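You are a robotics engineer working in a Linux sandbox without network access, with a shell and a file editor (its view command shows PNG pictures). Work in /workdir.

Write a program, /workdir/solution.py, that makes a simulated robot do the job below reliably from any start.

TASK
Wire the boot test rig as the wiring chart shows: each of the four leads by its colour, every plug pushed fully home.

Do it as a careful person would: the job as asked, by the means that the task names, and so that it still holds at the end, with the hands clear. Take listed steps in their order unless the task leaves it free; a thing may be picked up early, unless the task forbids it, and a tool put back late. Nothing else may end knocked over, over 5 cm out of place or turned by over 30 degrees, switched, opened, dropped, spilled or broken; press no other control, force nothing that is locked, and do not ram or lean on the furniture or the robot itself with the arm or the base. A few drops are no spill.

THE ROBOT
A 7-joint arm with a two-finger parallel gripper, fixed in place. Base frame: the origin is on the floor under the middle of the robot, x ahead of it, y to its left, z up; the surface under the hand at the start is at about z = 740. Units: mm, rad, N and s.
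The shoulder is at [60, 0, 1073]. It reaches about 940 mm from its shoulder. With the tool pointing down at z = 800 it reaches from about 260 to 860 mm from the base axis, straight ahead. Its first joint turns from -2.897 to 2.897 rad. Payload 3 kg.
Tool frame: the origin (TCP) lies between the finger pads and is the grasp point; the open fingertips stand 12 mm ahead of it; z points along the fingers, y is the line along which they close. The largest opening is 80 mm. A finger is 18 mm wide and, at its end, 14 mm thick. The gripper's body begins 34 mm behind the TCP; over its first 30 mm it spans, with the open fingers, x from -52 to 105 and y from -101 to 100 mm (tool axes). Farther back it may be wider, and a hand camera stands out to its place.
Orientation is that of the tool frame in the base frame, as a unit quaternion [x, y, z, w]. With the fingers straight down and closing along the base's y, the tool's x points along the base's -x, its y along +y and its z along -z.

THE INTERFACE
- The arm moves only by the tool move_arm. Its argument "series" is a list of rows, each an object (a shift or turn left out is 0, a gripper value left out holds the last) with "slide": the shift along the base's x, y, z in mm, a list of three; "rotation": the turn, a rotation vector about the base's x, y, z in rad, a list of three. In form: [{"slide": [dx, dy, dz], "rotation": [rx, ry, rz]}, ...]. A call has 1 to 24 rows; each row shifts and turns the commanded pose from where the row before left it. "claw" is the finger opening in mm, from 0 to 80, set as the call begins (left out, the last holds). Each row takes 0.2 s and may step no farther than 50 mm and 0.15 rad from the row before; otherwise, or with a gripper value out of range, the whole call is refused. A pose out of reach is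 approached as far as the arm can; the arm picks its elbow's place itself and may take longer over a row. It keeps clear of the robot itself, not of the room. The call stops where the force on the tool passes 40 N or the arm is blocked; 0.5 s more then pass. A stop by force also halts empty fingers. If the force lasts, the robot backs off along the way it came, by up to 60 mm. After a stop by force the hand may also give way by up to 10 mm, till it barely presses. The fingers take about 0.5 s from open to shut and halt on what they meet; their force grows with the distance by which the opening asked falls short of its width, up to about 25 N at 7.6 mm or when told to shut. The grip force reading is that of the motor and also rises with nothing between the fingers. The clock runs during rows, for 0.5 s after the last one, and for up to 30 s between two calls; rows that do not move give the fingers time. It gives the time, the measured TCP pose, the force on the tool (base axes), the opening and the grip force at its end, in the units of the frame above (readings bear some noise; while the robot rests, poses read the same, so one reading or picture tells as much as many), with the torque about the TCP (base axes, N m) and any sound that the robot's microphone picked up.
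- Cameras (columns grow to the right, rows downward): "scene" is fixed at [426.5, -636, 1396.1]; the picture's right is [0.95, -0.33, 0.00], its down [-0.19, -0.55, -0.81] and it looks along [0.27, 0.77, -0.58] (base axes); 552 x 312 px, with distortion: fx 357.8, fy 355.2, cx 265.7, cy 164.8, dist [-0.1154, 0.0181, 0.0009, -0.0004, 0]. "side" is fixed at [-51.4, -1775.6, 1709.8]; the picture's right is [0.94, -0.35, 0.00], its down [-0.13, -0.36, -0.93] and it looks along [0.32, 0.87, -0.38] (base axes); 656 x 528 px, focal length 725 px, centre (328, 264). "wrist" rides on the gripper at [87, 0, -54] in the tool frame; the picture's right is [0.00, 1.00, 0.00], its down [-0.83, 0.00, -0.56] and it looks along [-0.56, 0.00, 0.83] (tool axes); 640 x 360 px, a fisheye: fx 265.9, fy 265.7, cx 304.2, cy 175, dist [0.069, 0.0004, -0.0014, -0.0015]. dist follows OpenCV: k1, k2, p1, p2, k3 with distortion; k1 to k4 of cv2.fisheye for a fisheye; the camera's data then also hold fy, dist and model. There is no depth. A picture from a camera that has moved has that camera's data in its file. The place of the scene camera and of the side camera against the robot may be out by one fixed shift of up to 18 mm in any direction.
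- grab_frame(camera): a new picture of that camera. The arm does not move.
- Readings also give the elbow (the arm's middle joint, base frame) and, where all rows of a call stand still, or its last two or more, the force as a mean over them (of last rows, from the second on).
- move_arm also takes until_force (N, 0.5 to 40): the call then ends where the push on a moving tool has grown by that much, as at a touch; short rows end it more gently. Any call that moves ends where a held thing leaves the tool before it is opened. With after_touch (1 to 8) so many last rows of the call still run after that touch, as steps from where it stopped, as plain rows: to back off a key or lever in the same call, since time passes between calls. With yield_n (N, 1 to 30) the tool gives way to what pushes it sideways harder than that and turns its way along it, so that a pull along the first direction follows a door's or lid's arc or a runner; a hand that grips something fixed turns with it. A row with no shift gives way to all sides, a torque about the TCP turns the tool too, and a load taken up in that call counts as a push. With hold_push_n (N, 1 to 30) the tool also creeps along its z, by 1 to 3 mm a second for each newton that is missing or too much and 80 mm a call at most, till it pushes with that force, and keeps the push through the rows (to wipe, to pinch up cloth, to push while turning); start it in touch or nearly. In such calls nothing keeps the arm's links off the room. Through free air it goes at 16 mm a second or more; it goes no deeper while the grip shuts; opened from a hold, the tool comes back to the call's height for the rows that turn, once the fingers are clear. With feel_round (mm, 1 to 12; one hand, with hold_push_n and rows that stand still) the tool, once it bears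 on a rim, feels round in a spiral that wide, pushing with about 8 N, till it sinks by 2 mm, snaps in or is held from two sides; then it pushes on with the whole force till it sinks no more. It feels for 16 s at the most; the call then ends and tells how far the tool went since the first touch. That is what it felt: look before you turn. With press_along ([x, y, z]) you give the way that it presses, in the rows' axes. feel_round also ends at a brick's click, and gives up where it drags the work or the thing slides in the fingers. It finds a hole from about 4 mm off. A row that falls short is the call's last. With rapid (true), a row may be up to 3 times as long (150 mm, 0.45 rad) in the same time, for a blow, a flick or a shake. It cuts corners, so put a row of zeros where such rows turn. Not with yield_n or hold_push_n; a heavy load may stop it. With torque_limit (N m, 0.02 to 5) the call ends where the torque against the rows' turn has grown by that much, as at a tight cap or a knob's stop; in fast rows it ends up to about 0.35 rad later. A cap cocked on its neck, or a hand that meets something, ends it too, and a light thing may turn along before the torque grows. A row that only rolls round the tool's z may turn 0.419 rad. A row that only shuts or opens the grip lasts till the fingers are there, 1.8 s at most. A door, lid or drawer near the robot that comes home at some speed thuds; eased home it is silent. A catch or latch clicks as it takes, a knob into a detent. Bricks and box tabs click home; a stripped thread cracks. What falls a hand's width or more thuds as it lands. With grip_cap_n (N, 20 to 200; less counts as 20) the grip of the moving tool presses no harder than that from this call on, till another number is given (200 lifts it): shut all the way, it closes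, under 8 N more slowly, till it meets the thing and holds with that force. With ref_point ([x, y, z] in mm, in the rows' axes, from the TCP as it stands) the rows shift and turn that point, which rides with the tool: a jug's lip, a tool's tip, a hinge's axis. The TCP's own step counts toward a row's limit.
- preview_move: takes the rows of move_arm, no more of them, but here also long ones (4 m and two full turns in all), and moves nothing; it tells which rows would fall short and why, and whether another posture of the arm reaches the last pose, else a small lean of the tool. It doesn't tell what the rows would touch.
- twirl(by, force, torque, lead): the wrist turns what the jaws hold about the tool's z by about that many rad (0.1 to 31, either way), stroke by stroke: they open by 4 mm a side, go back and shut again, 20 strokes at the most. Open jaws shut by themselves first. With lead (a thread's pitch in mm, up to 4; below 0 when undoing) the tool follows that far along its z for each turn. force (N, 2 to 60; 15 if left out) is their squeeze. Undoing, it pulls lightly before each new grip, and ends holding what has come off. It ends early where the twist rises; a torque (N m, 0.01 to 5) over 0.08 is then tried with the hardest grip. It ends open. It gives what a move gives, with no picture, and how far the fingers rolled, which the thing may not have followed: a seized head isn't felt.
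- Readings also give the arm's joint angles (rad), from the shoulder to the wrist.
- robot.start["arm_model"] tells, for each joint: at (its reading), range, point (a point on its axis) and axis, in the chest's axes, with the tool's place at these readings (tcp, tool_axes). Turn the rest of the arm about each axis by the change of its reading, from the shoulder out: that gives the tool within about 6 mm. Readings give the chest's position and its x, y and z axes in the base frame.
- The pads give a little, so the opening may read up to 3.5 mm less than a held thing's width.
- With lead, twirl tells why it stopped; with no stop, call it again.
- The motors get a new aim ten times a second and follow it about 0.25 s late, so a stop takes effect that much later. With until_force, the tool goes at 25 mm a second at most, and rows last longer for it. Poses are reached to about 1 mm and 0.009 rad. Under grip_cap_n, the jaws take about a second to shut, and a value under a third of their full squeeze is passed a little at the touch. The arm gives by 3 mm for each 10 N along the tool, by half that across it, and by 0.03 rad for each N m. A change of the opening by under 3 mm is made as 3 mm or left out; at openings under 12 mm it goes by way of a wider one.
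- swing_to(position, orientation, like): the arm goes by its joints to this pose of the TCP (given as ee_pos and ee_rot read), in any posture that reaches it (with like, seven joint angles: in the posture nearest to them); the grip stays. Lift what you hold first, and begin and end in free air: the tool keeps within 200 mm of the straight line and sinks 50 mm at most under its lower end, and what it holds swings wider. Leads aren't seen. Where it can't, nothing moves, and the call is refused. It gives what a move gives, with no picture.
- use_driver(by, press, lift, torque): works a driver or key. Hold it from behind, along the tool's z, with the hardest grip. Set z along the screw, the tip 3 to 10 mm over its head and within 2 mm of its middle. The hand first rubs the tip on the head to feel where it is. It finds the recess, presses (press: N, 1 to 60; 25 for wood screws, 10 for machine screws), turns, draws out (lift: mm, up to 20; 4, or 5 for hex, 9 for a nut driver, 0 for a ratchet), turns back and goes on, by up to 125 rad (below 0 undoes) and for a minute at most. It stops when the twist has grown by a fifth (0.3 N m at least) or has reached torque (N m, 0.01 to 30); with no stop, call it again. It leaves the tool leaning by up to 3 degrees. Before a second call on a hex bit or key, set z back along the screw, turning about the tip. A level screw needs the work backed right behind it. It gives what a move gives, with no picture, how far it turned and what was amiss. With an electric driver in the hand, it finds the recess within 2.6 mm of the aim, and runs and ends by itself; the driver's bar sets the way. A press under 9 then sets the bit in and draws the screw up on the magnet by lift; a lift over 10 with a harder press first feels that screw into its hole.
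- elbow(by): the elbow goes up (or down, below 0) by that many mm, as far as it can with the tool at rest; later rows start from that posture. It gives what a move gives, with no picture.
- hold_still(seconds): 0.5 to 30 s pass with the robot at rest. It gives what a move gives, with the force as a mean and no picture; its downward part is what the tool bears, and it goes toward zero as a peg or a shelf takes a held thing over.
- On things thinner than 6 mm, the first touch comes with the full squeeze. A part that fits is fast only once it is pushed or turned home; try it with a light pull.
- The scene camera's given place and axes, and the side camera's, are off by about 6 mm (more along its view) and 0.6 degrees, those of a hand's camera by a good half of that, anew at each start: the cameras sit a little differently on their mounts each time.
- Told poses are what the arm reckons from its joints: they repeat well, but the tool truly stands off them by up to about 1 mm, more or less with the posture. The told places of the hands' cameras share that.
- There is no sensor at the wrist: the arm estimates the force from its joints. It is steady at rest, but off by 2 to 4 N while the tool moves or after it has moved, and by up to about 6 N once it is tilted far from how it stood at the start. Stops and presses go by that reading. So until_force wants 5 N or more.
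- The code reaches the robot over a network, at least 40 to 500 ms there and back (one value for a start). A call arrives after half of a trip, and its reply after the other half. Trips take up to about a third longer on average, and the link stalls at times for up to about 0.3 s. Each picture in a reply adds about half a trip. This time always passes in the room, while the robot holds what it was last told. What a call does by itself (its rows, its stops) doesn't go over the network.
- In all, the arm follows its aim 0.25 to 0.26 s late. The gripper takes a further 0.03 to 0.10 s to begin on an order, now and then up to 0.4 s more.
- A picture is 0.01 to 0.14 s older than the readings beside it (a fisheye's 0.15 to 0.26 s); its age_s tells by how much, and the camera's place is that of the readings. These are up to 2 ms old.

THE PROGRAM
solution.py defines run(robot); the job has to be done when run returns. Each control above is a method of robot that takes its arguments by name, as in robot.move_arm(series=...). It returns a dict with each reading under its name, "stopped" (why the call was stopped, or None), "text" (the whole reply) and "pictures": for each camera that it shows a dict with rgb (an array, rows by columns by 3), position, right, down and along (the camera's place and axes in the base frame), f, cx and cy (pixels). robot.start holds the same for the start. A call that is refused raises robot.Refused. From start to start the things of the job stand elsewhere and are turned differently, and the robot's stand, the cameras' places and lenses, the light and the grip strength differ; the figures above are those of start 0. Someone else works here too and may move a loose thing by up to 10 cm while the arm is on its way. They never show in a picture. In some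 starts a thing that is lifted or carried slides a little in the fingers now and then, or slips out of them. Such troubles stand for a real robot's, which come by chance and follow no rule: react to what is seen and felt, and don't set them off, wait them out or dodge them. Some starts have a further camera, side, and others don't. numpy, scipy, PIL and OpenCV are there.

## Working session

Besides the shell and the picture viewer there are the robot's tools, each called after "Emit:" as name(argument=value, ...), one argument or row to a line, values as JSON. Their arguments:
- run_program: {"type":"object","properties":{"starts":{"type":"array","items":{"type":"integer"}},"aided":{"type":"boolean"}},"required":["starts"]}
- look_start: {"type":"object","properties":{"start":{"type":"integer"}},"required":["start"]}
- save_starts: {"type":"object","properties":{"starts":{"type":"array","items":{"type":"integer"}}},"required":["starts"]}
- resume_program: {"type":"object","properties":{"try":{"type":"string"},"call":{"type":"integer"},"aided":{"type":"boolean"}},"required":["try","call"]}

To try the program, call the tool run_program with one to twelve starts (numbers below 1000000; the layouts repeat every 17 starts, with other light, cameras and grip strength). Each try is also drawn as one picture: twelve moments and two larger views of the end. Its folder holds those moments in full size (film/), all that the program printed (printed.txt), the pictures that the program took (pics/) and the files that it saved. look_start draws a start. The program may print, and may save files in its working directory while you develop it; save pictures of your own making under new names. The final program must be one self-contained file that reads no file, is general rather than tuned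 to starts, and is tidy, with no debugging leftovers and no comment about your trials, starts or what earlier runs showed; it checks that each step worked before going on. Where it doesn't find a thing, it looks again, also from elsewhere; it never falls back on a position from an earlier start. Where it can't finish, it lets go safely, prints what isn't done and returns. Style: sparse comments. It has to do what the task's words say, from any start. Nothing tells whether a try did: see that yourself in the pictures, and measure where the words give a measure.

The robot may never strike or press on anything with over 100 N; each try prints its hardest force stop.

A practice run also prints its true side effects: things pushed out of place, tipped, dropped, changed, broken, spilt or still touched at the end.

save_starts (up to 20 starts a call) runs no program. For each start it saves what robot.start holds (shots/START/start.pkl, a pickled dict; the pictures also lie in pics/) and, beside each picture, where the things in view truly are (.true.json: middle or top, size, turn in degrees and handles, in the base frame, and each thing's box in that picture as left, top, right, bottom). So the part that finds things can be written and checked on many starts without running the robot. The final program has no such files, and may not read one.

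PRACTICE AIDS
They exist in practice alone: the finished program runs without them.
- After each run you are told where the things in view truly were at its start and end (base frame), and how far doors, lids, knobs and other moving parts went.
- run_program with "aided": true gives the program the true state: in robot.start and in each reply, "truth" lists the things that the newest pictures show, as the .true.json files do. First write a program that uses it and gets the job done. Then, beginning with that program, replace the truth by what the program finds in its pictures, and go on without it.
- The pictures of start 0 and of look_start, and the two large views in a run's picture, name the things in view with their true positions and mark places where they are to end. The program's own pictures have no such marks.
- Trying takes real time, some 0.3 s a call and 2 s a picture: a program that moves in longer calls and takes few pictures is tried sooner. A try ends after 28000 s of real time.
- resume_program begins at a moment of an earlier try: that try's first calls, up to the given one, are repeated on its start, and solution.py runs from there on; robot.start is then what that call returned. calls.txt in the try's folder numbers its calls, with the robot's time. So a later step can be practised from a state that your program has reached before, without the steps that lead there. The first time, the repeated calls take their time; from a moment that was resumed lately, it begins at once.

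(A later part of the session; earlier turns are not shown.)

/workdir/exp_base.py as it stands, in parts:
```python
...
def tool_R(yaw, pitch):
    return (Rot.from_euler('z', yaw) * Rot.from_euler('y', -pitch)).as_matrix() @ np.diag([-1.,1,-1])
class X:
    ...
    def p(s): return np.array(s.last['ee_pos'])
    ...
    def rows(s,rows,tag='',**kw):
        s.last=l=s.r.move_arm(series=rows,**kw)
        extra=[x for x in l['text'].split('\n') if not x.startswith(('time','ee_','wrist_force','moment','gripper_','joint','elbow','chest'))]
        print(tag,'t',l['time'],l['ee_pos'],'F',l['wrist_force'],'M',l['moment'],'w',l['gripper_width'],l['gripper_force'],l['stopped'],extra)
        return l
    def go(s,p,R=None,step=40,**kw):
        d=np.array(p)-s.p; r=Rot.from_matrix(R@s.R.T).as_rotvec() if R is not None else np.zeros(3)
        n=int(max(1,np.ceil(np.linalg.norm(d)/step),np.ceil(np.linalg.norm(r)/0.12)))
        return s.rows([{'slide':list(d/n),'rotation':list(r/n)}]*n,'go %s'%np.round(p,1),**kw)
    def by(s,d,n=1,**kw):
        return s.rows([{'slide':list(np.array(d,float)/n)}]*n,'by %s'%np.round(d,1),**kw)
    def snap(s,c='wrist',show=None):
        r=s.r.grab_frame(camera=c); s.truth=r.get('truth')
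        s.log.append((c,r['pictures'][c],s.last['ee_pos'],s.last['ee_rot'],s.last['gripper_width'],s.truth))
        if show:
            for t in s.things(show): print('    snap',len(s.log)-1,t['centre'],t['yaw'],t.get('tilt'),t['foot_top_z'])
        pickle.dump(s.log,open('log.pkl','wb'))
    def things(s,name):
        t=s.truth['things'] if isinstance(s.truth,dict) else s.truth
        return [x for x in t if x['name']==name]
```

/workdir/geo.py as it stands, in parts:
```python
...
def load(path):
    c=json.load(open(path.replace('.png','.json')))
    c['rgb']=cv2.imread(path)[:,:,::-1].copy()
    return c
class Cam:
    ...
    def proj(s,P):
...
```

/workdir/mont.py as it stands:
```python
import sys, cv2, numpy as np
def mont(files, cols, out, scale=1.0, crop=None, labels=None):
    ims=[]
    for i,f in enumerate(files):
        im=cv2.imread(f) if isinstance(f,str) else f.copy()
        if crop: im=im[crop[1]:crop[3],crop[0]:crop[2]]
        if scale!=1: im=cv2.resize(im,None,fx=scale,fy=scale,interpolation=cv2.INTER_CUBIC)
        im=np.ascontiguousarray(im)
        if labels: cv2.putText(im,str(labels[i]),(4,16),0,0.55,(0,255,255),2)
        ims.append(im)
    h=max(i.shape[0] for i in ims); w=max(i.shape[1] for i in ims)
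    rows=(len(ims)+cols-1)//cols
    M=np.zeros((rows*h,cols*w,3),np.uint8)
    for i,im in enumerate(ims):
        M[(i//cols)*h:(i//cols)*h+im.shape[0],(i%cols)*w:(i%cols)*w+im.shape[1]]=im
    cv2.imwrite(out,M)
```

Emit:
run_program(
  starts=[4],
  aided=true,
)

```text
start 4: the program ran to its end; ended at 43 s after 54 calls; force stops 0; side effects: none; picture: runs/005_start4/film.png
truly, at the start (base frame, mm): red lead middle [567.0, 255.0, 744.0]; red plug middle [670.0, 310.0, 747.0], turned -96.0 degrees; red plug middle [656.0, 181.0, 747.0], turned -96.0 degrees; black lead middle [574.0, 462.0, 744.0]; black plug middle [683.0, 460.0, 747.0], turned -121.0 degrees; black plug middle [626.0, 366.0, 747.0], turned -121.0 degrees; yellow lead middle [579.0, -2.0, 745.0]; yellow plug middle [641.0, 106.0, 747.0], turned -66.0 degrees; yellow plug middle [699.0, -31.0, 747.0], turned -66.0 degrees; white lead middle [549.0, 123.0, 745.0]; white plug middle [649.0, 226.0, 746.0], turned -88.0 degrees; white plug middle [653.0, 26.0, 746.0], turned -88.0 degrees
truly, at the end (base frame, mm): red lead middle [592.0, 267.0, 756.0]; red plug middle [712.0, 327.0, 784.0], turned -90.0 degrees; red plug middle [656.0, 180.0, 747.0], turned -95.0 degrees; black lead middle [574.0, 462.0, 744.0]; black plug middle [683.0, 460.0, 747.0], turned -121.0 degrees; black plug middle [626.0, 366.0, 747.0], turned -121.0 degrees; yellow lead middle [579.0, -2.0, 745.0]; yellow plug middle [641.0, 106.0, 747.0], turned -66.0 degrees; yellow plug middle [699.0, -31.0, 747.0], turned -66.0 degrees; white lead middle [578.0, 112.0, 752.0]; white plug middle [711.0, 183.0, 782.0], turned -90.0 degrees; white plug middle [652.0, 26.0, 746.0], turned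 -88.0 degrees
p 15 [653.0, 26.0, 746.0] -88.0 90 [742.0, 751.0]
by [0.  0.  1.5] t 28.2 [642.3, 226.1, 758.6] F [0.6, 1.0, 2.2] M [-0.13, 0.12, 0.16] w 29.7 0.1 None []
by [0 0 0] t 29.6 [642.3, 226.1, 758.6] F [0.4, 1.0, 2.3] M [-0.11, 0.13, 0.18] w 15.3 29.3 None ['mean force: [0.43, 0.93, 2.25]']
    snap 16 [649.0, 226.0, 747.0] -88.0 90 [742.0, 751.0]
    snap 16 [653.0, 26.0, 746.0] -88.0 90 [742.0, 751.0]
by [ 0  0 35] t 30.9 [642.1, 226.3, 793.8] F [0.1, 1.5, 0.1] M [-0.16, -0.03, 0.02] w 15.3 29.2 None []
    snap 17 [650.0, 226.0, 782.0] -88.0 90 [777.0, 786.0]
    snap 17 [653.0, 26.0, 746.0] -88.0 90 [742.0, 751.0]
go [681.6 181.5 794. ] t 32.1 [681.8, 181.1, 794.2] F [-0.3, 1.6, -0.2] M [-0.21, -0.02, 0.0] w 15.3 29.0 None []
    snap 18 [689.0, 181.0, 782.0] -90.0 91 [777.0, 787.0]
    snap 18 [653.0, 26.0, 746.0] -88.0 90 [742.0, 751.0]
go [691.6 181.5 794. ] t 33.0 [691.3, 181.7, 793.8] F [0.8, 1.2, 0.1] M [0.0, 0.04, 0.05] w 15.3 28.8 None []
    snap 19 [699.0, 182.0, 782.0] -90.0 90 [777.0, 786.0]
    snap 19 [653.0, 26.0, 746.0] -88.0 90 [742.0, 751.0]
by [24  0  0] t 35.6 [698.9, 182.2, 794.9] F [-0.8, 0.9, 1.4] M [-0.1, -0.13, 0.17] w 15.3 29.3 stopped in row 8: the force on the tool changed by as much as was asked; the commanded pose now lies on the row's line, as far along as the tool got ["stopped in row 8: the force on the tool changed by as much as was asked; the commanded pose now lies on the row's line, as far along as the tool got"]
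    snap 21 [706.0, 182.0, 783.0] -90.0 92 [777.0, 788.0]
    snap 21 [653.0, 26.0, 746.0] -88.0 90 [742.0, 751.0]
by [12  0  0] t 38.7 [703.6, 182.9, 793.8] F [-20.4, 0.0, 5.1] M [-0.09, -0.07, 0.25] w 15.3 29.1 None []
    snap 22 [711.0, 183.0, 782.0] -90.0 94 [776.0, 789.0]
    snap 22 [652.0, 26.0, 746.0] -88.0 90 [742.0, 751.0]
by [0 0 0] t 40.9 [703.3, 182.8, 793.7] F [-0.4, 0.4, -0.2] M [-0.11, -0.11, 0.25] w 24.3 0.1 None ['mean force: [-0.3, 0.4, -0.07]']
    snap 23 [711.0, 183.0, 782.0] -90.0 94 [776.0, 789.0]
    snap 23 [652.0, 26.0, 746.0] -88.0 90 [742.0, 751.0]
by [-10   0  30] t 42.1 [701.2, 181.2, 823.9] F [0.6, 0.5, 0.5] M [-0.03, 0.06, 0.15] w 24.3 0.1 None []
    snap 24 [711.0, 183.0, 782.0] -90.0 94 [776.0, 789.0]
    snap 24 [652.0, 26.0, 746.0] -88.0 90 [742.0, 751.0]
by [-30   0  30] t 43.2 [670.5, 181.4, 853.5] F [-0.3, 0.0, 0.7] M [-0.03, -0.04, 0.17] w 24.3 0.1 None []
    snap 25 [711.0, 183.0, 782.0] -90.0 94 [776.0, 789.0]
    snap 25 [652.0, 26.0, 746.0] -88.0 90 [742.0, 751.0]
```

```bash
cd /workdir; head -48 runs/005_start4/printed.txt | grep -v -E "\[65[26].0, (181|180|26)" | cut -c1-260; cat > show.py <<'E'
import sys,pickle
from mont import *
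L=pickle.load(open(sys.argv[1]+'/log.pkl','rb'))
idx=[int(a) for a in sys.argv[2].split(',')]
cols=int(sys.argv[3]) if len(sys.argv)>3 else 3
sc=float(sys.argv[4]) if len(sys.argv)>4 else 1
crop=[int(a) for a in sys.argv[5].split(',')] if len(sys.argv)>5 else None
ims=[np.ascontiguousarray(L[i][1]['rgb'][::-1,::-1,::-1] if L[i][0]=='wrist' else L[i][1]['rgb'][:,:,::-1]) for i in idx]
mont(ims,cols,'v/a.png',scale=sc,crop=crop,labels=idx)
E
python3 show.py runs/005_start4 2,3,4,6,8,9,10,12,16,19,22,25 4 1.5 190,20,490,260
```

```text
go [650 310 830] t 2.2 [649.7, 310.8, 830.0] F [0.6, -0.8, 1.6] M [0.05, 0.02, 0.19] w 30.3 0.0 None []
go [663.  310.7 770. ] t 3.4 [663.1, 310.3, 770.1] F [-0.4, 0.6, 0.9] M [-0.09, -0.2, 0.16] w 30.3 0.1 None []
    snap 1 [670.0, 310.0, 747.0] -96.0 90 [742.0, 753.0]
by [  0   0 -20] t 5.6 [662.8, 310.7, 756.8] F [-0.3, 1.1, 0.3] M [-0.15, -0.14, 0.11] w 30.3 0.1 stopped in row 7: the force on the tool changed by as much as was asked; the commanded pose now lies on the row's line, as far along as the tool got ["stopped in 
by [0. 0. 0.] t 6.4 [662.9, 310.6, 756.9] F [-0.2, 0.9, 0.3] M [-0.13, -0.13, 0.13] w 30.3 0.1 None ['mean force: [-0.35, 0.96, 0.42]']
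    snap 2 [670.0, 310.0, 747.0] -96.0 90 [742.0, 753.0]
by [0.  0.  1.5] t 7.4 [662.8, 310.5, 758.2] F [0.1, 0.8, 0.1] M [-0.12, -0.12, 0.11] w 30.3 0.1 None []
by [0 0 0] t 8.8 [662.9, 310.4, 758.1] F [-0.1, 0.7, 0.0] M [-0.12, -0.15, 0.12] w 9.9 28.9 None ['mean force: [-0.07, 0.81, -0.03]']
    snap 3 [670.0, 310.0, 747.0] -96.0 90 [742.0, 753.0]
by [ 0  0 35] t 10.1 [663.3, 309.9, 793.6] F [0.2, -0.6, -0.5] M [0.07, -0.05, 0.16] w 9.9 29.3 None []
    snap 4 [670.0, 309.0, 783.0] -96.0 90 [778.0, 788.0]
go [681.7 325.6 792.8] t 11.1 [681.3, 325.2, 792.7] F [0.3, 0.4, 0.4] M [-0.14, -0.03, 0.07] w 9.9 29.1 None []
    snap 5 [688.0, 325.0, 782.0] -91.0 90 [776.0, 788.0]
go [691.7 325.6 792.8] t 12.1 [691.5, 326.6, 793.2] F [-0.7, 1.0, 0.3] M [-0.15, -0.06, 0.05] w 9.9 29.3 None []
    snap 6 [698.0, 326.0, 782.0] -90.0 90 [777.0, 788.0]
by [24  0  0] t 14.3 [696.8, 326.3, 792.3] F [-1.3, 0.9, 0.8] M [-0.18, -0.15, 0.07] w 9.9 28.6 stopped in row 7: the force on the tool changed by as much as was asked; the commanded pose now lies on the row's line, as far along as the tool got ["stopped in ro
    snap 8 [704.0, 326.0, 782.0] -90.0 90 [776.0, 787.0]
by [12  0  0] t 17.4 [705.7, 326.7, 794.3] F [-12.7, -0.7, 3.7] M [-0.33, -0.22, 0.05] w 9.9 28.8 None []
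    snap 9 [712.0, 327.0, 784.0] -90.0 91 [778.0, 789.0]
by [0 0 0] t 19.4 [705.6, 326.7, 794.2] F [-2.0, 1.8, 0.4] M [-0.3, -0.22, 0.13] w 23.7 0.0 None ['mean force: [-2.08, 1.76, 0.4]']
    snap 10 [712.0, 327.0, 784.0] -90.0 91 [778.0, 789.0]
by [-10   0  30] t 20.5 [698.6, 326.3, 822.7] F [-0.1, -0.1, -0.3] M [0.03, -0.13, 0.22] w 23.7 0.1 None []
    snap 11 [712.0, 327.0, 784.0] -90.0 91 [778.0, 789.0]
by [-30   0  30] t 21.7 [668.9, 326.0, 852.4] F [-0.4, 0.6, -0.6] M [-0.14, -0.17, 0.15] w 23.7 0.1 None []
    snap 12 [712.0, 327.0, 784.0] -90.0 91 [778.0, 789.0]
go [629 226 830] t 23.1 [629.0, 226.0, 830.3] F [-0.4, -0.1, 0.1] M [0.05, -0.16, 0.12] w 29.7 0.1 None []
go [642.  225.8 770. ] t 24.2 [642.2, 226.8, 770.1] F [0.5, 0.9, 1.3] M [-0.17, 0.02, 0.1] w 29.7 0.1 None []
    snap 14 [649.0, 226.0, 746.0] -88.0 90 [742.0, 751.0]
    snap 14 [653.0, 26.0, 746.0] -88.0 90 [742.0, 751.0]
by [  0   0 -20] t 26.4 [641.9, 226.0, 757.1] F [0.2, 0.5, 2.8] M [-0.09, 0.1, 0.21] w 29.7 0.0 stopped in row 7: the force on the tool changed by as much as was asked; the commanded pose now lies on the row's line, as far along as the tool got ["stopped in ro
by [0. 0. 0.] t 27.2 [641.9, 226.2, 757.1] F [0.3, 0.7, 2.5] M [-0.1, 0.11, 0.21] w 29.7 0.0 None ['mean force: [0.21, 0.64, 2.6]']
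    snap 15 [649.0, 226.0, 746.0] -88.0 90 [742.0, 751.0]
    snap 15 [653.0, 26.0, 746.0] -88.0 90 [742.0, 751.0]
by [0.  0.  1.5] t 28.2 [642.3, 226.1, 758.6] F [0.6, 1.0, 2.2] M [-0.13, 0.12, 0.16] w 29.7 0.1 None []
by [0 0 0] t 29.6 [642.3, 226.1, 758.6] F [0.4, 1.0, 2.3] M [-0.11, 0.13, 0.18] w 15.3 29.3 None ['mean force: [0.43, 0.93, 2.25]']
    snap 16 [649.0, 226.0, 747.0] -88.0 90 [742.0, 751.0]
    snap 16 [653.0, 26.0, 746.0] -88.0 90 [742.0, 751.0]
```

View /workdir/v/a.png

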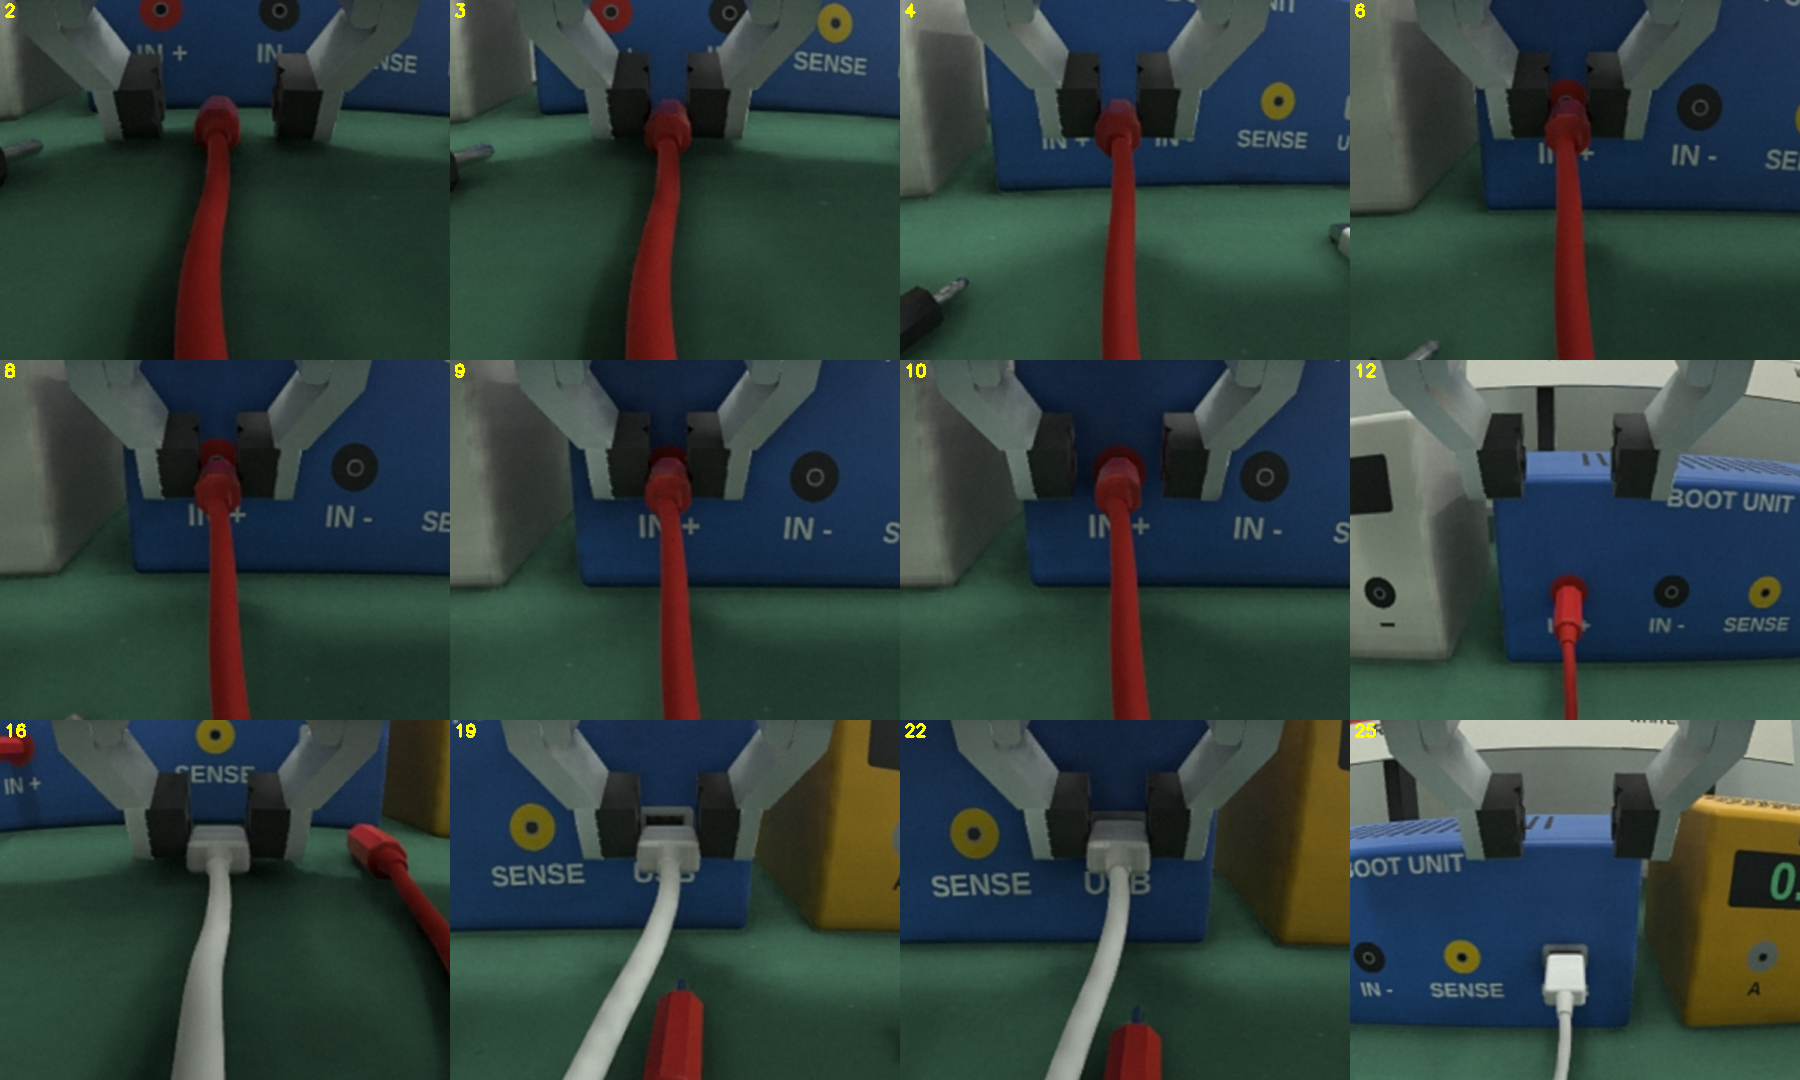

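```bash
cd /workdir; sed -i "s/        print(tag,'t',l\['time'\],l\['ee_pos'\]/        extra=[e[:200] for e in extra if not e.startswith('mean')]\n        s.pr(tag,'t',l['time'],l['ee_pos']/; s/,l\['stopped'\],extra)/,extra)/; s/for t in s.things(show): print(/for t in sorted(s.things(show),key=lambda t:np.linalg.norm(np.array(t['centre'])-s.p))[:1]: s.pr(/" exp_base.py; cat >> exp_base.py <<'E'
    def pr(s,*a):
        open('out.txt','a').write(' '.join(str(x) for x in a)+'\n')
E
cat exp_base.py > solution.py; cat >> solution.py <<'E'
def run(robot):
    x=X(robot); th=np.radians(28)
    for name,near,sock in [('red plug',[670,310],[731,326.7,783.5]),('white plug',[649,226],[731,182.6,783.5])]:
        x.go([near[0]-20,near[1],830],tool_R(0,th),claw=30); x.snap()
        t=min(x.things(name),key=lambda t:np.linalg.norm(np.array(t['centre'][:2])-near))
        yaw=np.radians(t['yaw']+90); a=np.array([np.cos(yaw),np.sin(yaw),0]); c=np.array(t['centre'])
        g=c-a*7; g[2]=770
        x.go(g,tool_R(yaw,th))
        x.by([0,0,-20],8,until_force=6)
        x.by([0,0,1.0])
        x.by([0,0,0],3,claw=0,grip_cap_n=200); x.snap(show=name)
        z0=x.p[2]; x.by([0,0,35],3)
        s=np.array(sock); hz=z0-c[2]
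        x.go(s+[-50,0,hz],tool_R(0,th))
        x.go(s+[-40,0,hz],tool_R(0,th)); x.snap(show=name)
        for i in range(12):
            x.by([2,0,0]); 
            if i>3: x.snap(show=name)
            if x.last['wrist_force'][0]<-32: break
        x.by([-5,0,0]); x.snap(show=name)
        for i in range(5):
            x.by([-2,0,0]); x.snap(show=name)
        x.by([-15,0,0],5); x.snap(show=name)
        x.go(s+[-38,2.5,hz+2],tool_R(0,th)); x.snap(show=name)
        x.by([0,0,0],3,hold_push_n=28,feel_round=4,press_along=[1,0,0]); x.snap(show=name)
        x.by([0,0,0],3); x.snap(show=name)
        x.by([0,0,0],3,claw=24); x.snap(show=name)
        x.by([-10,0,30],2); x.snap(show=name)
        x.by([-30,0,30],2); x.snap(show=name)
E
```

```text
(no output)
```

Emit:
run_program(
  starts=[4],
  aided=true,
)

```text
start 4: the program ran to its end; ended at 84 s after 114 calls; force stops 0; side effects: none; picture: runs/006_start4/film.png
truly, at the start (base frame, mm): red lead middle [567.0, 255.0, 744.0]; red plug middle [670.0, 310.0, 747.0], turned -96.0 degrees; red plug middle [656.0, 181.0, 747.0], turned -96.0 degrees; black lead middle [574.0, 462.0, 744.0]; black plug middle [683.0, 460.0, 747.0], turned -121.0 degrees; black plug middle [626.0, 366.0, 747.0], turned -121.0 degrees; yellow lead middle [579.0, -2.0, 745.0]; yellow plug middle [641.0, 106.0, 747.0], turned -66.0 degrees; yellow plug middle [699.0, -31.0, 747.0], turned -66.0 degrees; white lead middle [549.0, 123.0, 745.0]; white plug middle [649.0, 226.0, 746.0], turned -88.0 degrees; white plug middle [653.0, 26.0, 746.0], turned -88.0 degrees
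truly, at the end (base frame, mm): red lead middle [596.0, 269.0, 756.0]; red plug middle [717.0, 327.0, 784.0], turned -90.0 degrees; red plug middle [657.0, 180.0, 747.0], turned -97.0 degrees; black lead middle [574.0, 462.0, 744.0]; black plug middle [683.0, 460.0, 747.0], turned -121.0 degrees; black plug middle [626.0, 366.0, 747.0], turned -121.0 degrees; yellow lead middle [579.0, -2.0, 745.0]; yellow plug middle [641.0, 106.0, 747.0], turned -66.0 degrees; yellow plug middle [699.0, -31.0, 747.0], turned -66.0 degrees; white lead middle [581.0, 112.0, 756.0]; white plug middle [715.0, 183.0, 785.0], turned -90.0 degrees; white plug middle [652.0, 26.0, 746.0], turned -88.0 degrees
```

```bash
cd /workdir; cat runs/006_start4/out.txt | cut -c1-330
```

```text
go [650 310 830] t 2.2 [649.6, 309.8, 829.9] F [0.0, -0.9, 1.9] M [0.06, -0.02, 0.18] w 30.3 0.0 []
go [663.  310.7 770. ] t 3.3 [663.3, 310.9, 769.8] F [-0.5, 0.5, 0.8] M [-0.09, -0.2, 0.16] w 30.3 0.1 []
by [  0   0 -20] t 5.5 [663.2, 311.7, 757.0] F [0.1, 1.3, -0.2] M [-0.15, -0.11, 0.13] w 30.3 0.1 ["stopped in row 8: the force on the tool changed by as much as was asked; the commanded pose now lies on the row's line, as far along as the tool got"]
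by [0. 0. 1.] t 6.3 [663.4, 311.4, 758.0] F [0.3, 0.9, -0.6] M [-0.1, -0.15, 0.12] w 30.3 0.1 []
by [0 0 0] t 7.7 [663.4, 311.5, 758.1] F [0.4, 0.7, -0.2] M [-0.1, -0.15, 0.11] w 9.9 28.9 []
    snap 1 [670.0, 311.0, 747.0] -97.0 90 [742.0, 753.0]
by [ 0  0 35] t 9.1 [662.6, 311.3, 792.8] F [0.3, 2.1, -0.7] M [-0.2, -0.07, -0.05] w 9.9 28.9 []
go [681.  326.7 794.6] t 9.9 [681.9, 326.6, 795.0] F [0.0, 0.0, 0.0] M [-0.01, -0.02, 0.17] w 9.9 29.3 []
go [691.  326.7 794.6] t 10.7 [690.5, 326.6, 793.8] F [-0.1, 1.0, -0.9] M [-0.07, -0.01, 0.17] w 9.9 29.2 []
    snap 2 [697.0, 327.0, 783.0] -90.0 89 [777.0, 789.0]
by [2 0 0] t 11.7 [692.8, 326.8, 793.9] F [0.0, 1.2, -0.9] M [-0.18, 0.0, 0.11] w 9.9 29.5 []
by [2 0 0] t 12.5 [695.0, 326.8, 793.6] F [0.4, 1.1, -0.9] M [-0.19, 0.0, 0.12] w 9.9 28.9 []
by [2 0 0] t 13.3 [696.2, 326.4, 794.4] F [0.0, 1.0, -0.8] M [-0.15, -0.06, 0.11] w 9.9 28.7 []
by [2 0 0] t 14.1 [698.3, 326.6, 794.4] F [-0.8, 2.0, -0.5] M [-0.24, -0.11, 0.17] w 9.9 28.6 []
by [2 0 0] t 14.9 [700.0, 327.2, 794.9] F [-3.0, 1.5, 1.2] M [-0.22, -0.21, 0.14] w 9.9 28.9 []
    snap 3 [706.0, 327.0, 784.0] -90.0 90 [779.0, 790.0]
by [2 0 0] t 15.8 [701.6, 327.1, 795.0] F [-6.3, 1.3, 2.7] M [-0.19, -0.26, 0.14] w 9.9 29.1 []
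    snap 4 [708.0, 327.0, 784.0] -90.0 90 [778.0, 790.0]
by [2 0 0] t 16.8 [703.6, 327.0, 794.9] F [-4.2, 2.5, 0.8] M [-0.22, -0.21, 0.15] w 9.9 28.9 []
    snap 5 [710.0, 327.0, 784.0] -90.0 90 [779.0, 790.0]
by [2 0 0] t 17.7 [704.9, 326.9, 794.7] F [-6.4, 1.6, 1.3] M [-0.17, -0.22, 0.16] w 9.9 29.4 []
    snap 6 [711.0, 327.0, 784.0] -90.0 90 [778.0, 789.0]
by [2 0 0] t 18.7 [705.7, 326.8, 794.8] F [-10.3, 1.1, 1.1] M [-0.17, -0.17, 0.16] w 9.9 28.8 []
    snap 7 [712.0, 327.0, 784.0] -90.0 90 [778.0, 789.0]
by [2 0 0] t 19.7 [706.7, 327.1, 794.7] F [-14.9, 0.2, 1.7] M [-0.21, -0.17, 0.12] w 9.9 29.2 []
    snap 8 [713.0, 327.0, 784.0] -90.0 90 [779.0, 789.0]
by [2 0 0] t 20.6 [709.7, 326.9, 794.7] F [-11.1, 1.3, 0.9] M [-0.13, -0.27, 0.19] w 9.9 28.6 ['heard: snap']
    snap 9 [716.0, 327.0, 784.0] -90.0 90 [778.0, 789.0]
by [2 0 0] t 21.6 [710.9, 327.0, 794.6] F [-14.0, -0.2, 1.4] M [-0.19, -0.23, 0.11] w 9.9 29.1 []
    snap 10 [718.0, 327.0, 784.0] -90.0 90 [778.0, 789.0]
by [-5  0  0] t 22.5 [710.7, 326.9, 794.5] F [1.9, 4.3, -1.7] M [-0.15, -0.32, 0.17] w 9.9 29.0 []
    snap 11 [717.0, 327.0, 784.0] -90.0 90 [778.0, 789.0]
by [-2  0  0] t 23.6 [710.3, 326.7, 794.3] F [7.2, 5.5, -2.8] M [-0.15, -0.29, 0.18] w 9.9 28.8 []
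    snap 12 [717.0, 327.0, 784.0] -90.0 91 [778.0, 789.0]
by [-2  0  0] t 24.6 [709.0, 326.5, 794.5] F [7.7, 4.4, -2.6] M [-0.09, -0.22, 0.17] w 9.9 28.6 []
    snap 13 [716.0, 327.0, 784.0] -89.0 91 [778.0, 789.0]
by [-2  0  0] t 25.5 [704.6, 326.8, 794.3] F [1.6, 1.6, 0.3] M [-0.09, -0.23, 0.07] w 9.9 28.6 []
    snap 14 [711.0, 327.0, 784.0] -90.0 91 [778.0, 789.0]
by [-2  0  0] t 26.5 [702.7, 326.6, 794.4] F [1.7, 2.0, -0.2] M [-0.07, -0.24, 0.11] w 9.9 28.9 []
    snap 15 [709.0, 327.0, 784.0] -90.0 91 [778.0, 789.0]
by [-2  0  0] t 27.5 [699.8, 326.7, 794.4] F [-0.9, 0.9, -0.3] M [-0.05, -0.15, 0.11] w 9.9 28.9 ['heard: pop']
    snap 16 [706.0, 327.0, 784.0] -90.0 90 [778.0, 789.0]
by [-15   0   0] t 29.2 [684.5, 326.6, 794.2] F [-1.5, 0.9, 0.7] M [-0.01, -0.14, 0.19] w 9.9 28.3 []
    snap 17 [691.0, 327.0, 783.0] -90.0 90 [778.0, 789.0]
go [693.  329.2 796.6] t 30.3 [693.0, 329.3, 796.9] F [-1.6, 0.4, -0.2] M [-0.09, -0.19, 0.11] w 9.9 28.7 []
    snap 18 [700.0, 329.0, 787.0] -90.0 91 [781.0, 792.0]
by [0 0 0] t 35.9 [712.1, 327.1, 794.5] F [-3.8, 0.9, 1.0] M [-0.21, -0.19, 0.14] w 9.9 29.1 ['the tool went since the first touch: [15.0, -1.7, -2.1]', 'heard: snap', 'stopped in row 3: it sank and bears again, or is held from two sides; the commanded pose is now the measured one']
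    snap 19 [717.0, 327.0, 784.0] -90.0 90 [778.0, 790.0]
by [0 0 0] t 37.3 [712.1, 327.1, 794.5] F [-1.9, 0.9, 0.1] M [-0.21, -0.21, 0.14] w 9.9 28.9 []
    snap 20 [717.0, 327.0, 784.0] -90.0 90 [778.0, 790.0]
by [0 0 0] t 38.8 [712.2, 327.2, 793.4] F [-1.0, 1.0, 0.5] M [-0.19, -0.18, 0.12] w 23.7 0.1 []
    snap 21 [717.0, 327.0, 784.0] -90.0 90 [778.0, 790.0]
by [-10   0  30] t 40.0 [702.4, 327.6, 823.4] F [1.4, 0.5, 0.9] M [0.06, 0.09, 0.08] w 23.7 0.1 []
    snap 22 [717.0, 327.0, 784.0] -90.0 90 [778.0, 790.0]
by [-30   0  30] t 41.2 [672.6, 326.7, 853.1] F [0.1, 0.4, -0.6] M [0.02, -0.12, -0.01] w 23.7 0.2 []
    snap 23 [717.0, 327.0, 784.0] -90.0 90 [778.0, 790.0]
go [629 226 830] t 42.5 [629.1, 226.6, 830.9] F [-0.1, 0.7, 0.0] M [-0.05, -0.01, 0.16] w 29.7 0.0 []
go [642.  225.8 770. ] t 43.7 [642.6, 226.3, 770.4] F [0.2, -0.6, 0.5] M [0.04, -0.09, 0.16] w 29.7 0.0 []
by [  0   0 -20] t 45.8 [642.0, 225.8, 757.2] F [-0.5, -1.2, 4.0] M [0.13, 0.07, 0.33] w 29.7 0.2 ["stopped in row 8: the force on the tool changed by as much as was asked; the commanded pose now lies on the row's line, as far along as the tool got"]
by [0. 0. 1.] t 46.6 [641.9, 225.5, 758.1] F [0.9, -0.4, 0.9] M [0.11, 0.04, 0.26] w 29.7 0.1 []
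by [0 0 0] t 48.0 [641.9, 225.4, 758.1] F [0.9, -0.2, 1.3] M [0.12, 0.04, 0.26] w 15.3 29.3 []
    snap 25 [649.0, 226.0, 747.0] -88.0 90 [742.0, 751.0]
by [ 0  0 35] t 49.4 [641.6, 226.1, 792.8] F [-0.9, 0.4, -0.1] M [0.18, -0.06, 0.09] w 15.3 29.9 []
go [681.  182.6 795.6] t 50.4 [681.1, 182.6, 795.6] F [-0.8, 0.7, 1.3] M [0.01, -0.13, 0.13] w 15.3 29.3 []
go [691.  182.6 795.6] t 51.2 [691.1, 181.7, 796.6] F [0.0, 0.6, 1.4] M [-0.07, -0.04, 0.13] w 15.3 29.3 []
    snap 26 [699.0, 182.0, 785.0] -90.0 91 [780.0, 790.0]
by [2 0 0] t 52.2 [693.4, 182.1, 796.3] F [-0.4, 0.6, 2.3] M [-0.02, 0.0, 0.15] w 15.3 28.7 []
by [2 0 0] t 53.0 [695.6, 182.5, 795.9] F [-0.7, 0.6, 2.0] M [-0.01, -0.06, 0.13] w 15.3 29.2 []
by [2 0 0] t 53.8 [697.4, 182.0, 796.1] F [-1.1, 0.7, 2.3] M [-0.02, -0.06, 0.08] w 15.3 28.6 []
by [2 0 0] t 54.6 [699.4, 182.2, 795.5] F [-2.8, 1.1, 1.6] M [-0.04, 0.07, 0.1] w 15.3 29.3 []
by [2 0 0] t 55.4 [700.4, 182.6, 795.6] F [-5.4, 0.7, 2.1] M [-0.02, 0.04, 0.08] w 15.3 28.6 []
    snap 27 [708.0, 183.0, 784.0] -90.0 90 [779.0, 789.0]
by [2 0 0] t 56.5 [701.2, 182.7, 795.4] F [-8.7, 0.2, 2.8] M [0.0, 0.03, 0.11] w 15.3 28.7 []
    snap 28 [709.0, 183.0, 784.0] -90.0 90 [779.0, 789.0]
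by [2 0 0] t 57.5 [702.0, 182.7, 795.7] F [-10.3, -0.4, 3.6] M [-0.02, 0.08, 0.07] w 15.3 28.9 []
    snap 29 [710.0, 183.0, 784.0] -90.0 90 [779.0, 789.0]
by [2 0 0] t 58.5 [703.3, 182.9, 795.7] F [-13.6, -0.8, 4.3] M [-0.05, 0.12, 0.08] w 15.3 28.8 []
    snap 30 [711.0, 183.0, 784.0] -90.0 90 [779.0, 789.0]
by [2 0 0] t 59.5 [706.6, 183.0, 795.5] F [-8.9, 0.9, 2.6] M [-0.1, 0.07, 0.11] w 15.3 29.1 ['heard: snap']
    snap 31 [714.0, 183.0, 784.0] -90.0 90 [779.0, 789.0]
by [2 0 0] t 60.5 [707.5, 182.9, 795.5] F [-12.4, 0.3, 3.1] M [-0.08, 0.03, 0.06] w 15.3 28.5 []
    snap 32 [715.0, 183.0, 784.0] -90.0 90 [779.0, 789.0]
by [2 0 0] t 61.4 [707.6, 183.0, 795.5] F [-19.6, -0.8, 5.3] M [-0.08, 0.07, 0.06] w 15.3 28.7 []
    snap 33 [715.0, 183.0, 784.0] -90.0 90 [779.0, 789.0]
by [2 0 0] t 62.4 [707.7, 183.1, 795.5] F [-22.1, -0.7, 5.9] M [-0.08, 0.09, 0.06] w 15.3 29.2 []
    snap 34 [715.0, 183.0, 784.0] -90.0 90 [779.0, 789.0]
by [-5  0  0] t 63.4 [707.6, 183.0, 795.4] F [-9.2, 1.4, 2.6] M [-0.06, 0.03, 0.12] w 15.3 28.9 []
    snap 35 [715.0, 183.0, 784.0] -90.0 90 [779.0, 789.0]
by [-2  0  0] t 64.3 [707.6, 183.0, 795.4] F [-4.0, 0.4, 1.5] M [-0.06, -0.01, 0.1] w 15.3 29.2 []
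    snap 36 [715.0, 183.0, 784.0] -90.0 90 [779.0, 789.0]
by [-2  0  0] t 65.3 [707.5, 183.0, 795.3] F [2.7, 1.0, 0.4] M [-0.05, -0.04, 0.13] w 15.3 29.0 []
    snap 37 [715.0, 183.0, 784.0] -90.0 90 [779.0, 789.0]
by [-2  0  0] t 66.3 [707.3, 183.0, 795.3] F [6.8, 2.3, -0.6] M [-0.04, -0.06, 0.15] w 15.3 29.0 []
    snap 38 [715.0, 183.0, 784.0] -90.0 91 [779.0, 789.0]
by [-2  0  0] t 67.3 [705.5, 182.5, 795.2] F [8.6, 2.9, -0.6] M [0.02, -0.07, 0.16] w 15.3 29.1 []
    snap 39 [713.0, 183.0, 784.0] -90.0 91 [779.0, 789.0]
by [-2  0  0] t 68.3 [704.1, 182.6, 795.3] F [9.1, 2.1, -0.9] M [0.04, -0.08, 0.16] w 15.3 29.1 []
    snap 40 [711.0, 183.0, 784.0] -90.0 91 [779.0, 789.0]
by [-15   0   0] t 70.1 [685.1, 182.0, 795.3] F [1.2, 0.2, -0.4] M [-0.01, 0.02, 0.12] w 15.3 28.8 ['heard: pop']
    snap 41 [693.0, 182.0, 784.0] -90.0 90 [779.0, 788.0]
go [693.  185.1 797.6] t 71.1 [692.7, 185.3, 798.5] F [-0.2, -0.2, 0.0] M [-0.07, -0.15, 0.16] w 15.3 28.5 []
    snap 42 [700.0, 185.0, 787.0] -90.0 90 [782.0, 791.0]
by [0 0 0] t 78.5 [708.4, 183.2, 796.6] F [-3.2, 1.1, 1.3] M [-0.12, 0.02, 0.14] w 15.3 28.7 ['the tool went since the first touch: [9.8, -2.5, -2.0]', 'heard: snap', 'stopped in row 3: it sank and bears again, or is held from two sides; the commanded pose is now the measured one']
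    snap 43 [715.0, 183.0, 785.0] -90.0 88 [779.0, 790.0]
by [0 0 0] t 79.9 [708.4, 183.2, 796.6] F [-4.5, 1.5, 1.5] M [-0.13, 0.03, 0.15] w 15.3 29.2 []
    snap 44 [715.0, 183.0, 785.0] -90.0 88 [779.0, 790.0]
by [0 0 0] t 81.7 [708.4, 183.2, 796.6] F [-0.4, 0.9, 1.2] M [-0.13, 0.02, 0.14] w 24.3 0.0 []
    snap 45 [715.0, 183.0, 785.0] -90.0 88 [779.0, 790.0]
by [-10   0  30] t 82.9 [698.7, 183.1, 825.2] F [-1.4, 0.3, 1.2] M [-0.04, -0.12, 0.1] w 24.3 0.1 []
    snap 46 [715.0, 183.0, 785.0] -90.0 88 [779.0, 790.0]
by [-30   0  30] t 84.1 [668.9, 183.4, 855.5] F [-1.1, 3.1, 1.8] M [-0.32, -0.07, -0.11] w 24.3 0.1 []
    snap 47 [715.0, 183.0, 785.0] -90.0 88 [779.0, 790.0]
```

```bash
cd /workdir; cat > t3.py <<'E'
from geo import *; from mont import *
import pickle,time
RED,GRN,BLK,YEL,GRY,WHT=(160,35,30),(35,130,55),(30,32,34),(175,155,25),(115,125,120),(150,160,165)
DEV={'supply':((160,165,150),[(45,RED),(0,GRN),(-45,BLK)],73),
'boot':((28,65,125),[(72,RED),(24,BLK),(-24,YEL),(-72,WHT)],102),
'meter':((150,112,15),[(27,GRY),(-27,GRY)],61),
'dock':((40,45,47),[(0,WHT)],49)}
def model(d):
    face,socks,hw=DEV[d]; P=[];C=[]
    for y,c in socks:
        for a in np.arange(6)*np.pi/3:
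            P.append((0,y+6*np.cos(a)*(1.4 if c==WHT else 1),784+5.5*np.sin(a)));C.append(c)
            P.append((0,y+14*np.cos(a),784+12*np.sin(a)));C.append(face)
    for y in np.linspace(-hw+6,hw-6,7):
        P+= [(0,y,749),(-8,y,742),(0,y,800)]; C+=[face,(55,100,75),face]
    return np.array(P,float),np.array(C,float)
def feat(c):
    c=np.log(c+12.); return np.stack([c[...,0]-c[...,1],c[...,2]-c[...,1],.5*c.mean(-1)],-1)
def score(cam,F,d,x,y,yaw):
    P,C=model(d); C=feat(C)
    c,s=np.cos(yaw)[...,None],np.sin(yaw)[...,None]
    W=np.stack([x[...,None]+c*P[:,0]-s*P[:,1],y[...,None]+s*P[:,0]+c*P[:,1],P[:,2]+0*x[...,None]],-1)
    uv=cam.proj(W).reshape(-1,len(P),2).astype(np.float32)
    S=cv2.remap(F,uv[...,0],uv[...,1],cv2.INTER_LINEAR)
    D=S-C; D[...,2]-=np.median(D[...,2],axis=1)[:,None]
    return np.minimum(np.linalg.norm(D,axis=-1),.7).mean(1).reshape(x.shape)
for i in range(17):
    s=pickle.load(open(f'shots/{i}/start.pkl','rb')); cam=Cam(s['wrist']); F=feat(cam.im.astype(np.float32)).astype(np.float32)
    x,y=np.meshgrid(np.arange(620,900,4.),np.arange(-100,500,4.))
    S=score(cam,F,'boot',x,y,0*x); k=S.argmin(); bx,by=x.flat[k],y.flat[k]
    out=[]
    for d,dy in [('boot',0),('supply',211),('meter',-195),('dock',-340)]:
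        x,y,w=np.meshgrid(bx+np.arange(-20,21,2.),by+dy+np.arange(-30,31,2.),np.radians([-6,-3,0,3,6]))
        S=score(cam,F,d,x,y,w); k=S.argmin()
        out.append((d,int(x.flat[k]),int(y.flat[k]-(by if d!='boot' else 0)),round(np.degrees(w.flat[k])),round(float(S.flat[k]),2)))
    print(i,out)
E
time python3 t3.py
```

```text
Traceback (most recent call last):
  File "/workdir/t3.py", line 28, in <module>
    s=pickle.load(open(f'shots/{i}/start.pkl','rb')); cam=Cam(s['wrist']); F=feat(cam.im.astype(np.float32)).astype(np.float32)
                                                              ~^^^^^^^^^
KeyError: 'wrist'

real	0m0.298s
user	0m0.208s
sys	0m0.067s
```

```bash
cd /workdir; sed -i "s/Cam(s\['wrist'\])/Cam(s['pictures']['wrist'])/" t3.py; time python3 t3.py
```

```text
0 [('boot', 768, 152, 3, 0.48), ('supply', 772, 213, 0, 0.26), ('meter', 774, -193, 0, 0.35), ('dock', 772, -340, 6, 0.18)]
1 [('boot', 724, 256, -3, 0.44), ('supply', 724, 207, 0, 0.22), ('meter', 724, -197, 3, 0.41), ('dock', 724, -344, 6, 0.18)]
2 [('boot', 728, 250, 0, 0.29), ('supply', 730, 215, 0, 0.23), ('meter', 728, -197, 0, 0.29), ('dock', 728, -344, 0, 0.19)]
3 [('boot', 736, 206, -3, 0.36), ('supply', 732, 209, 0, 0.25), ('meter', 734, -197, 0, 0.34), ('dock', 732, -342, -3, 0.14)]
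4 [('boot', 726, 252, 0, 0.29), ('supply', 734, 237, -6, 0.31), ('meter', 728, -193, 3, 0.37), ('dock', 726, -338, 6, 0.16)]
5 [('boot', 730, 200, 0, 0.35), ('supply', 732, 237, -6, 0.34), ('meter', 730, -195, 0, 0.39), ('dock', 736, -316, -6, 0.22)]
6 [('boot', 792, 166, -3, 0.39), ('supply', 792, 219, 0, 0.27), ('meter', 788, -203, 0, 0.4), ('dock', 786, -352, 0, 0.19)]
7 [('boot', 728, 222, -6, 0.44), ('supply', 736, 241, 0, 0.24), ('meter', 736, -167, 0, 0.4), ('dock', 736, -314, 0, 0.18)]
8 [('boot', 730, 250, 0, 0.36), ('supply', 726, 209, 0, 0.27), ('meter', 728, -193, 0, 0.38), ('dock', 728, -338, -3, 0.2)]
9 [('boot', 730, 254, 0, 0.32), ('supply', 730, 209, 0, 0.33), ('meter', 730, -197, 0, 0.44), ('dock', 738, -340, 0, 0.26)]
10 [('boot', 780, 152, 0, 0.37), ('supply', 780, 207, -3, 0.24), ('meter', 780, -195, 3, 0.38), ('dock', 790, -342, 0, 0.19)]
11 [('boot', 726, 210, 0, 0.3), ('supply', 724, 205, 0, 0.28), ('meter', 728, -197, 0, 0.36), ('dock', 728, -342, -6, 0.22)]
12 [('boot', 736, 262, 0, 0.34), ('supply', 736, 215, 0, 0.24), ('meter', 736, -203, 0, 0.27), ('dock', 734, -350, 0, 0.17)]
13 [('boot', 786, 154, -3, 0.38), ('supply', 788, 211, -3, 0.29), ('meter', 778, -195, -6, 0.45), ('dock', 780, -340, 6, 0.24)]
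14 [('boot', 730, 154, 0, 0.29), ('supply', 732, 215, 0, 0.28), ('meter', 732, -195, 0, 0.31), ('dock', 730, -338, 6, 0.23)]
15 [('boot', 728, 256, 0, 0.29), ('supply', 732, 211, -3, 0.21), ('meter', 728, -193, 0, 0.29), ('dock', 726, -338, 3, 0.17)]
16 [('boot', 734, 252, 0, 0.36), ('supply', 730, 211, 0, 0.24), ('meter', 740, -217, 6, 0.49), ('dock', 738, -346, 0, 0.16)]
real	0m3.527s
user	0m3.366s
sys	0m0.336s
```

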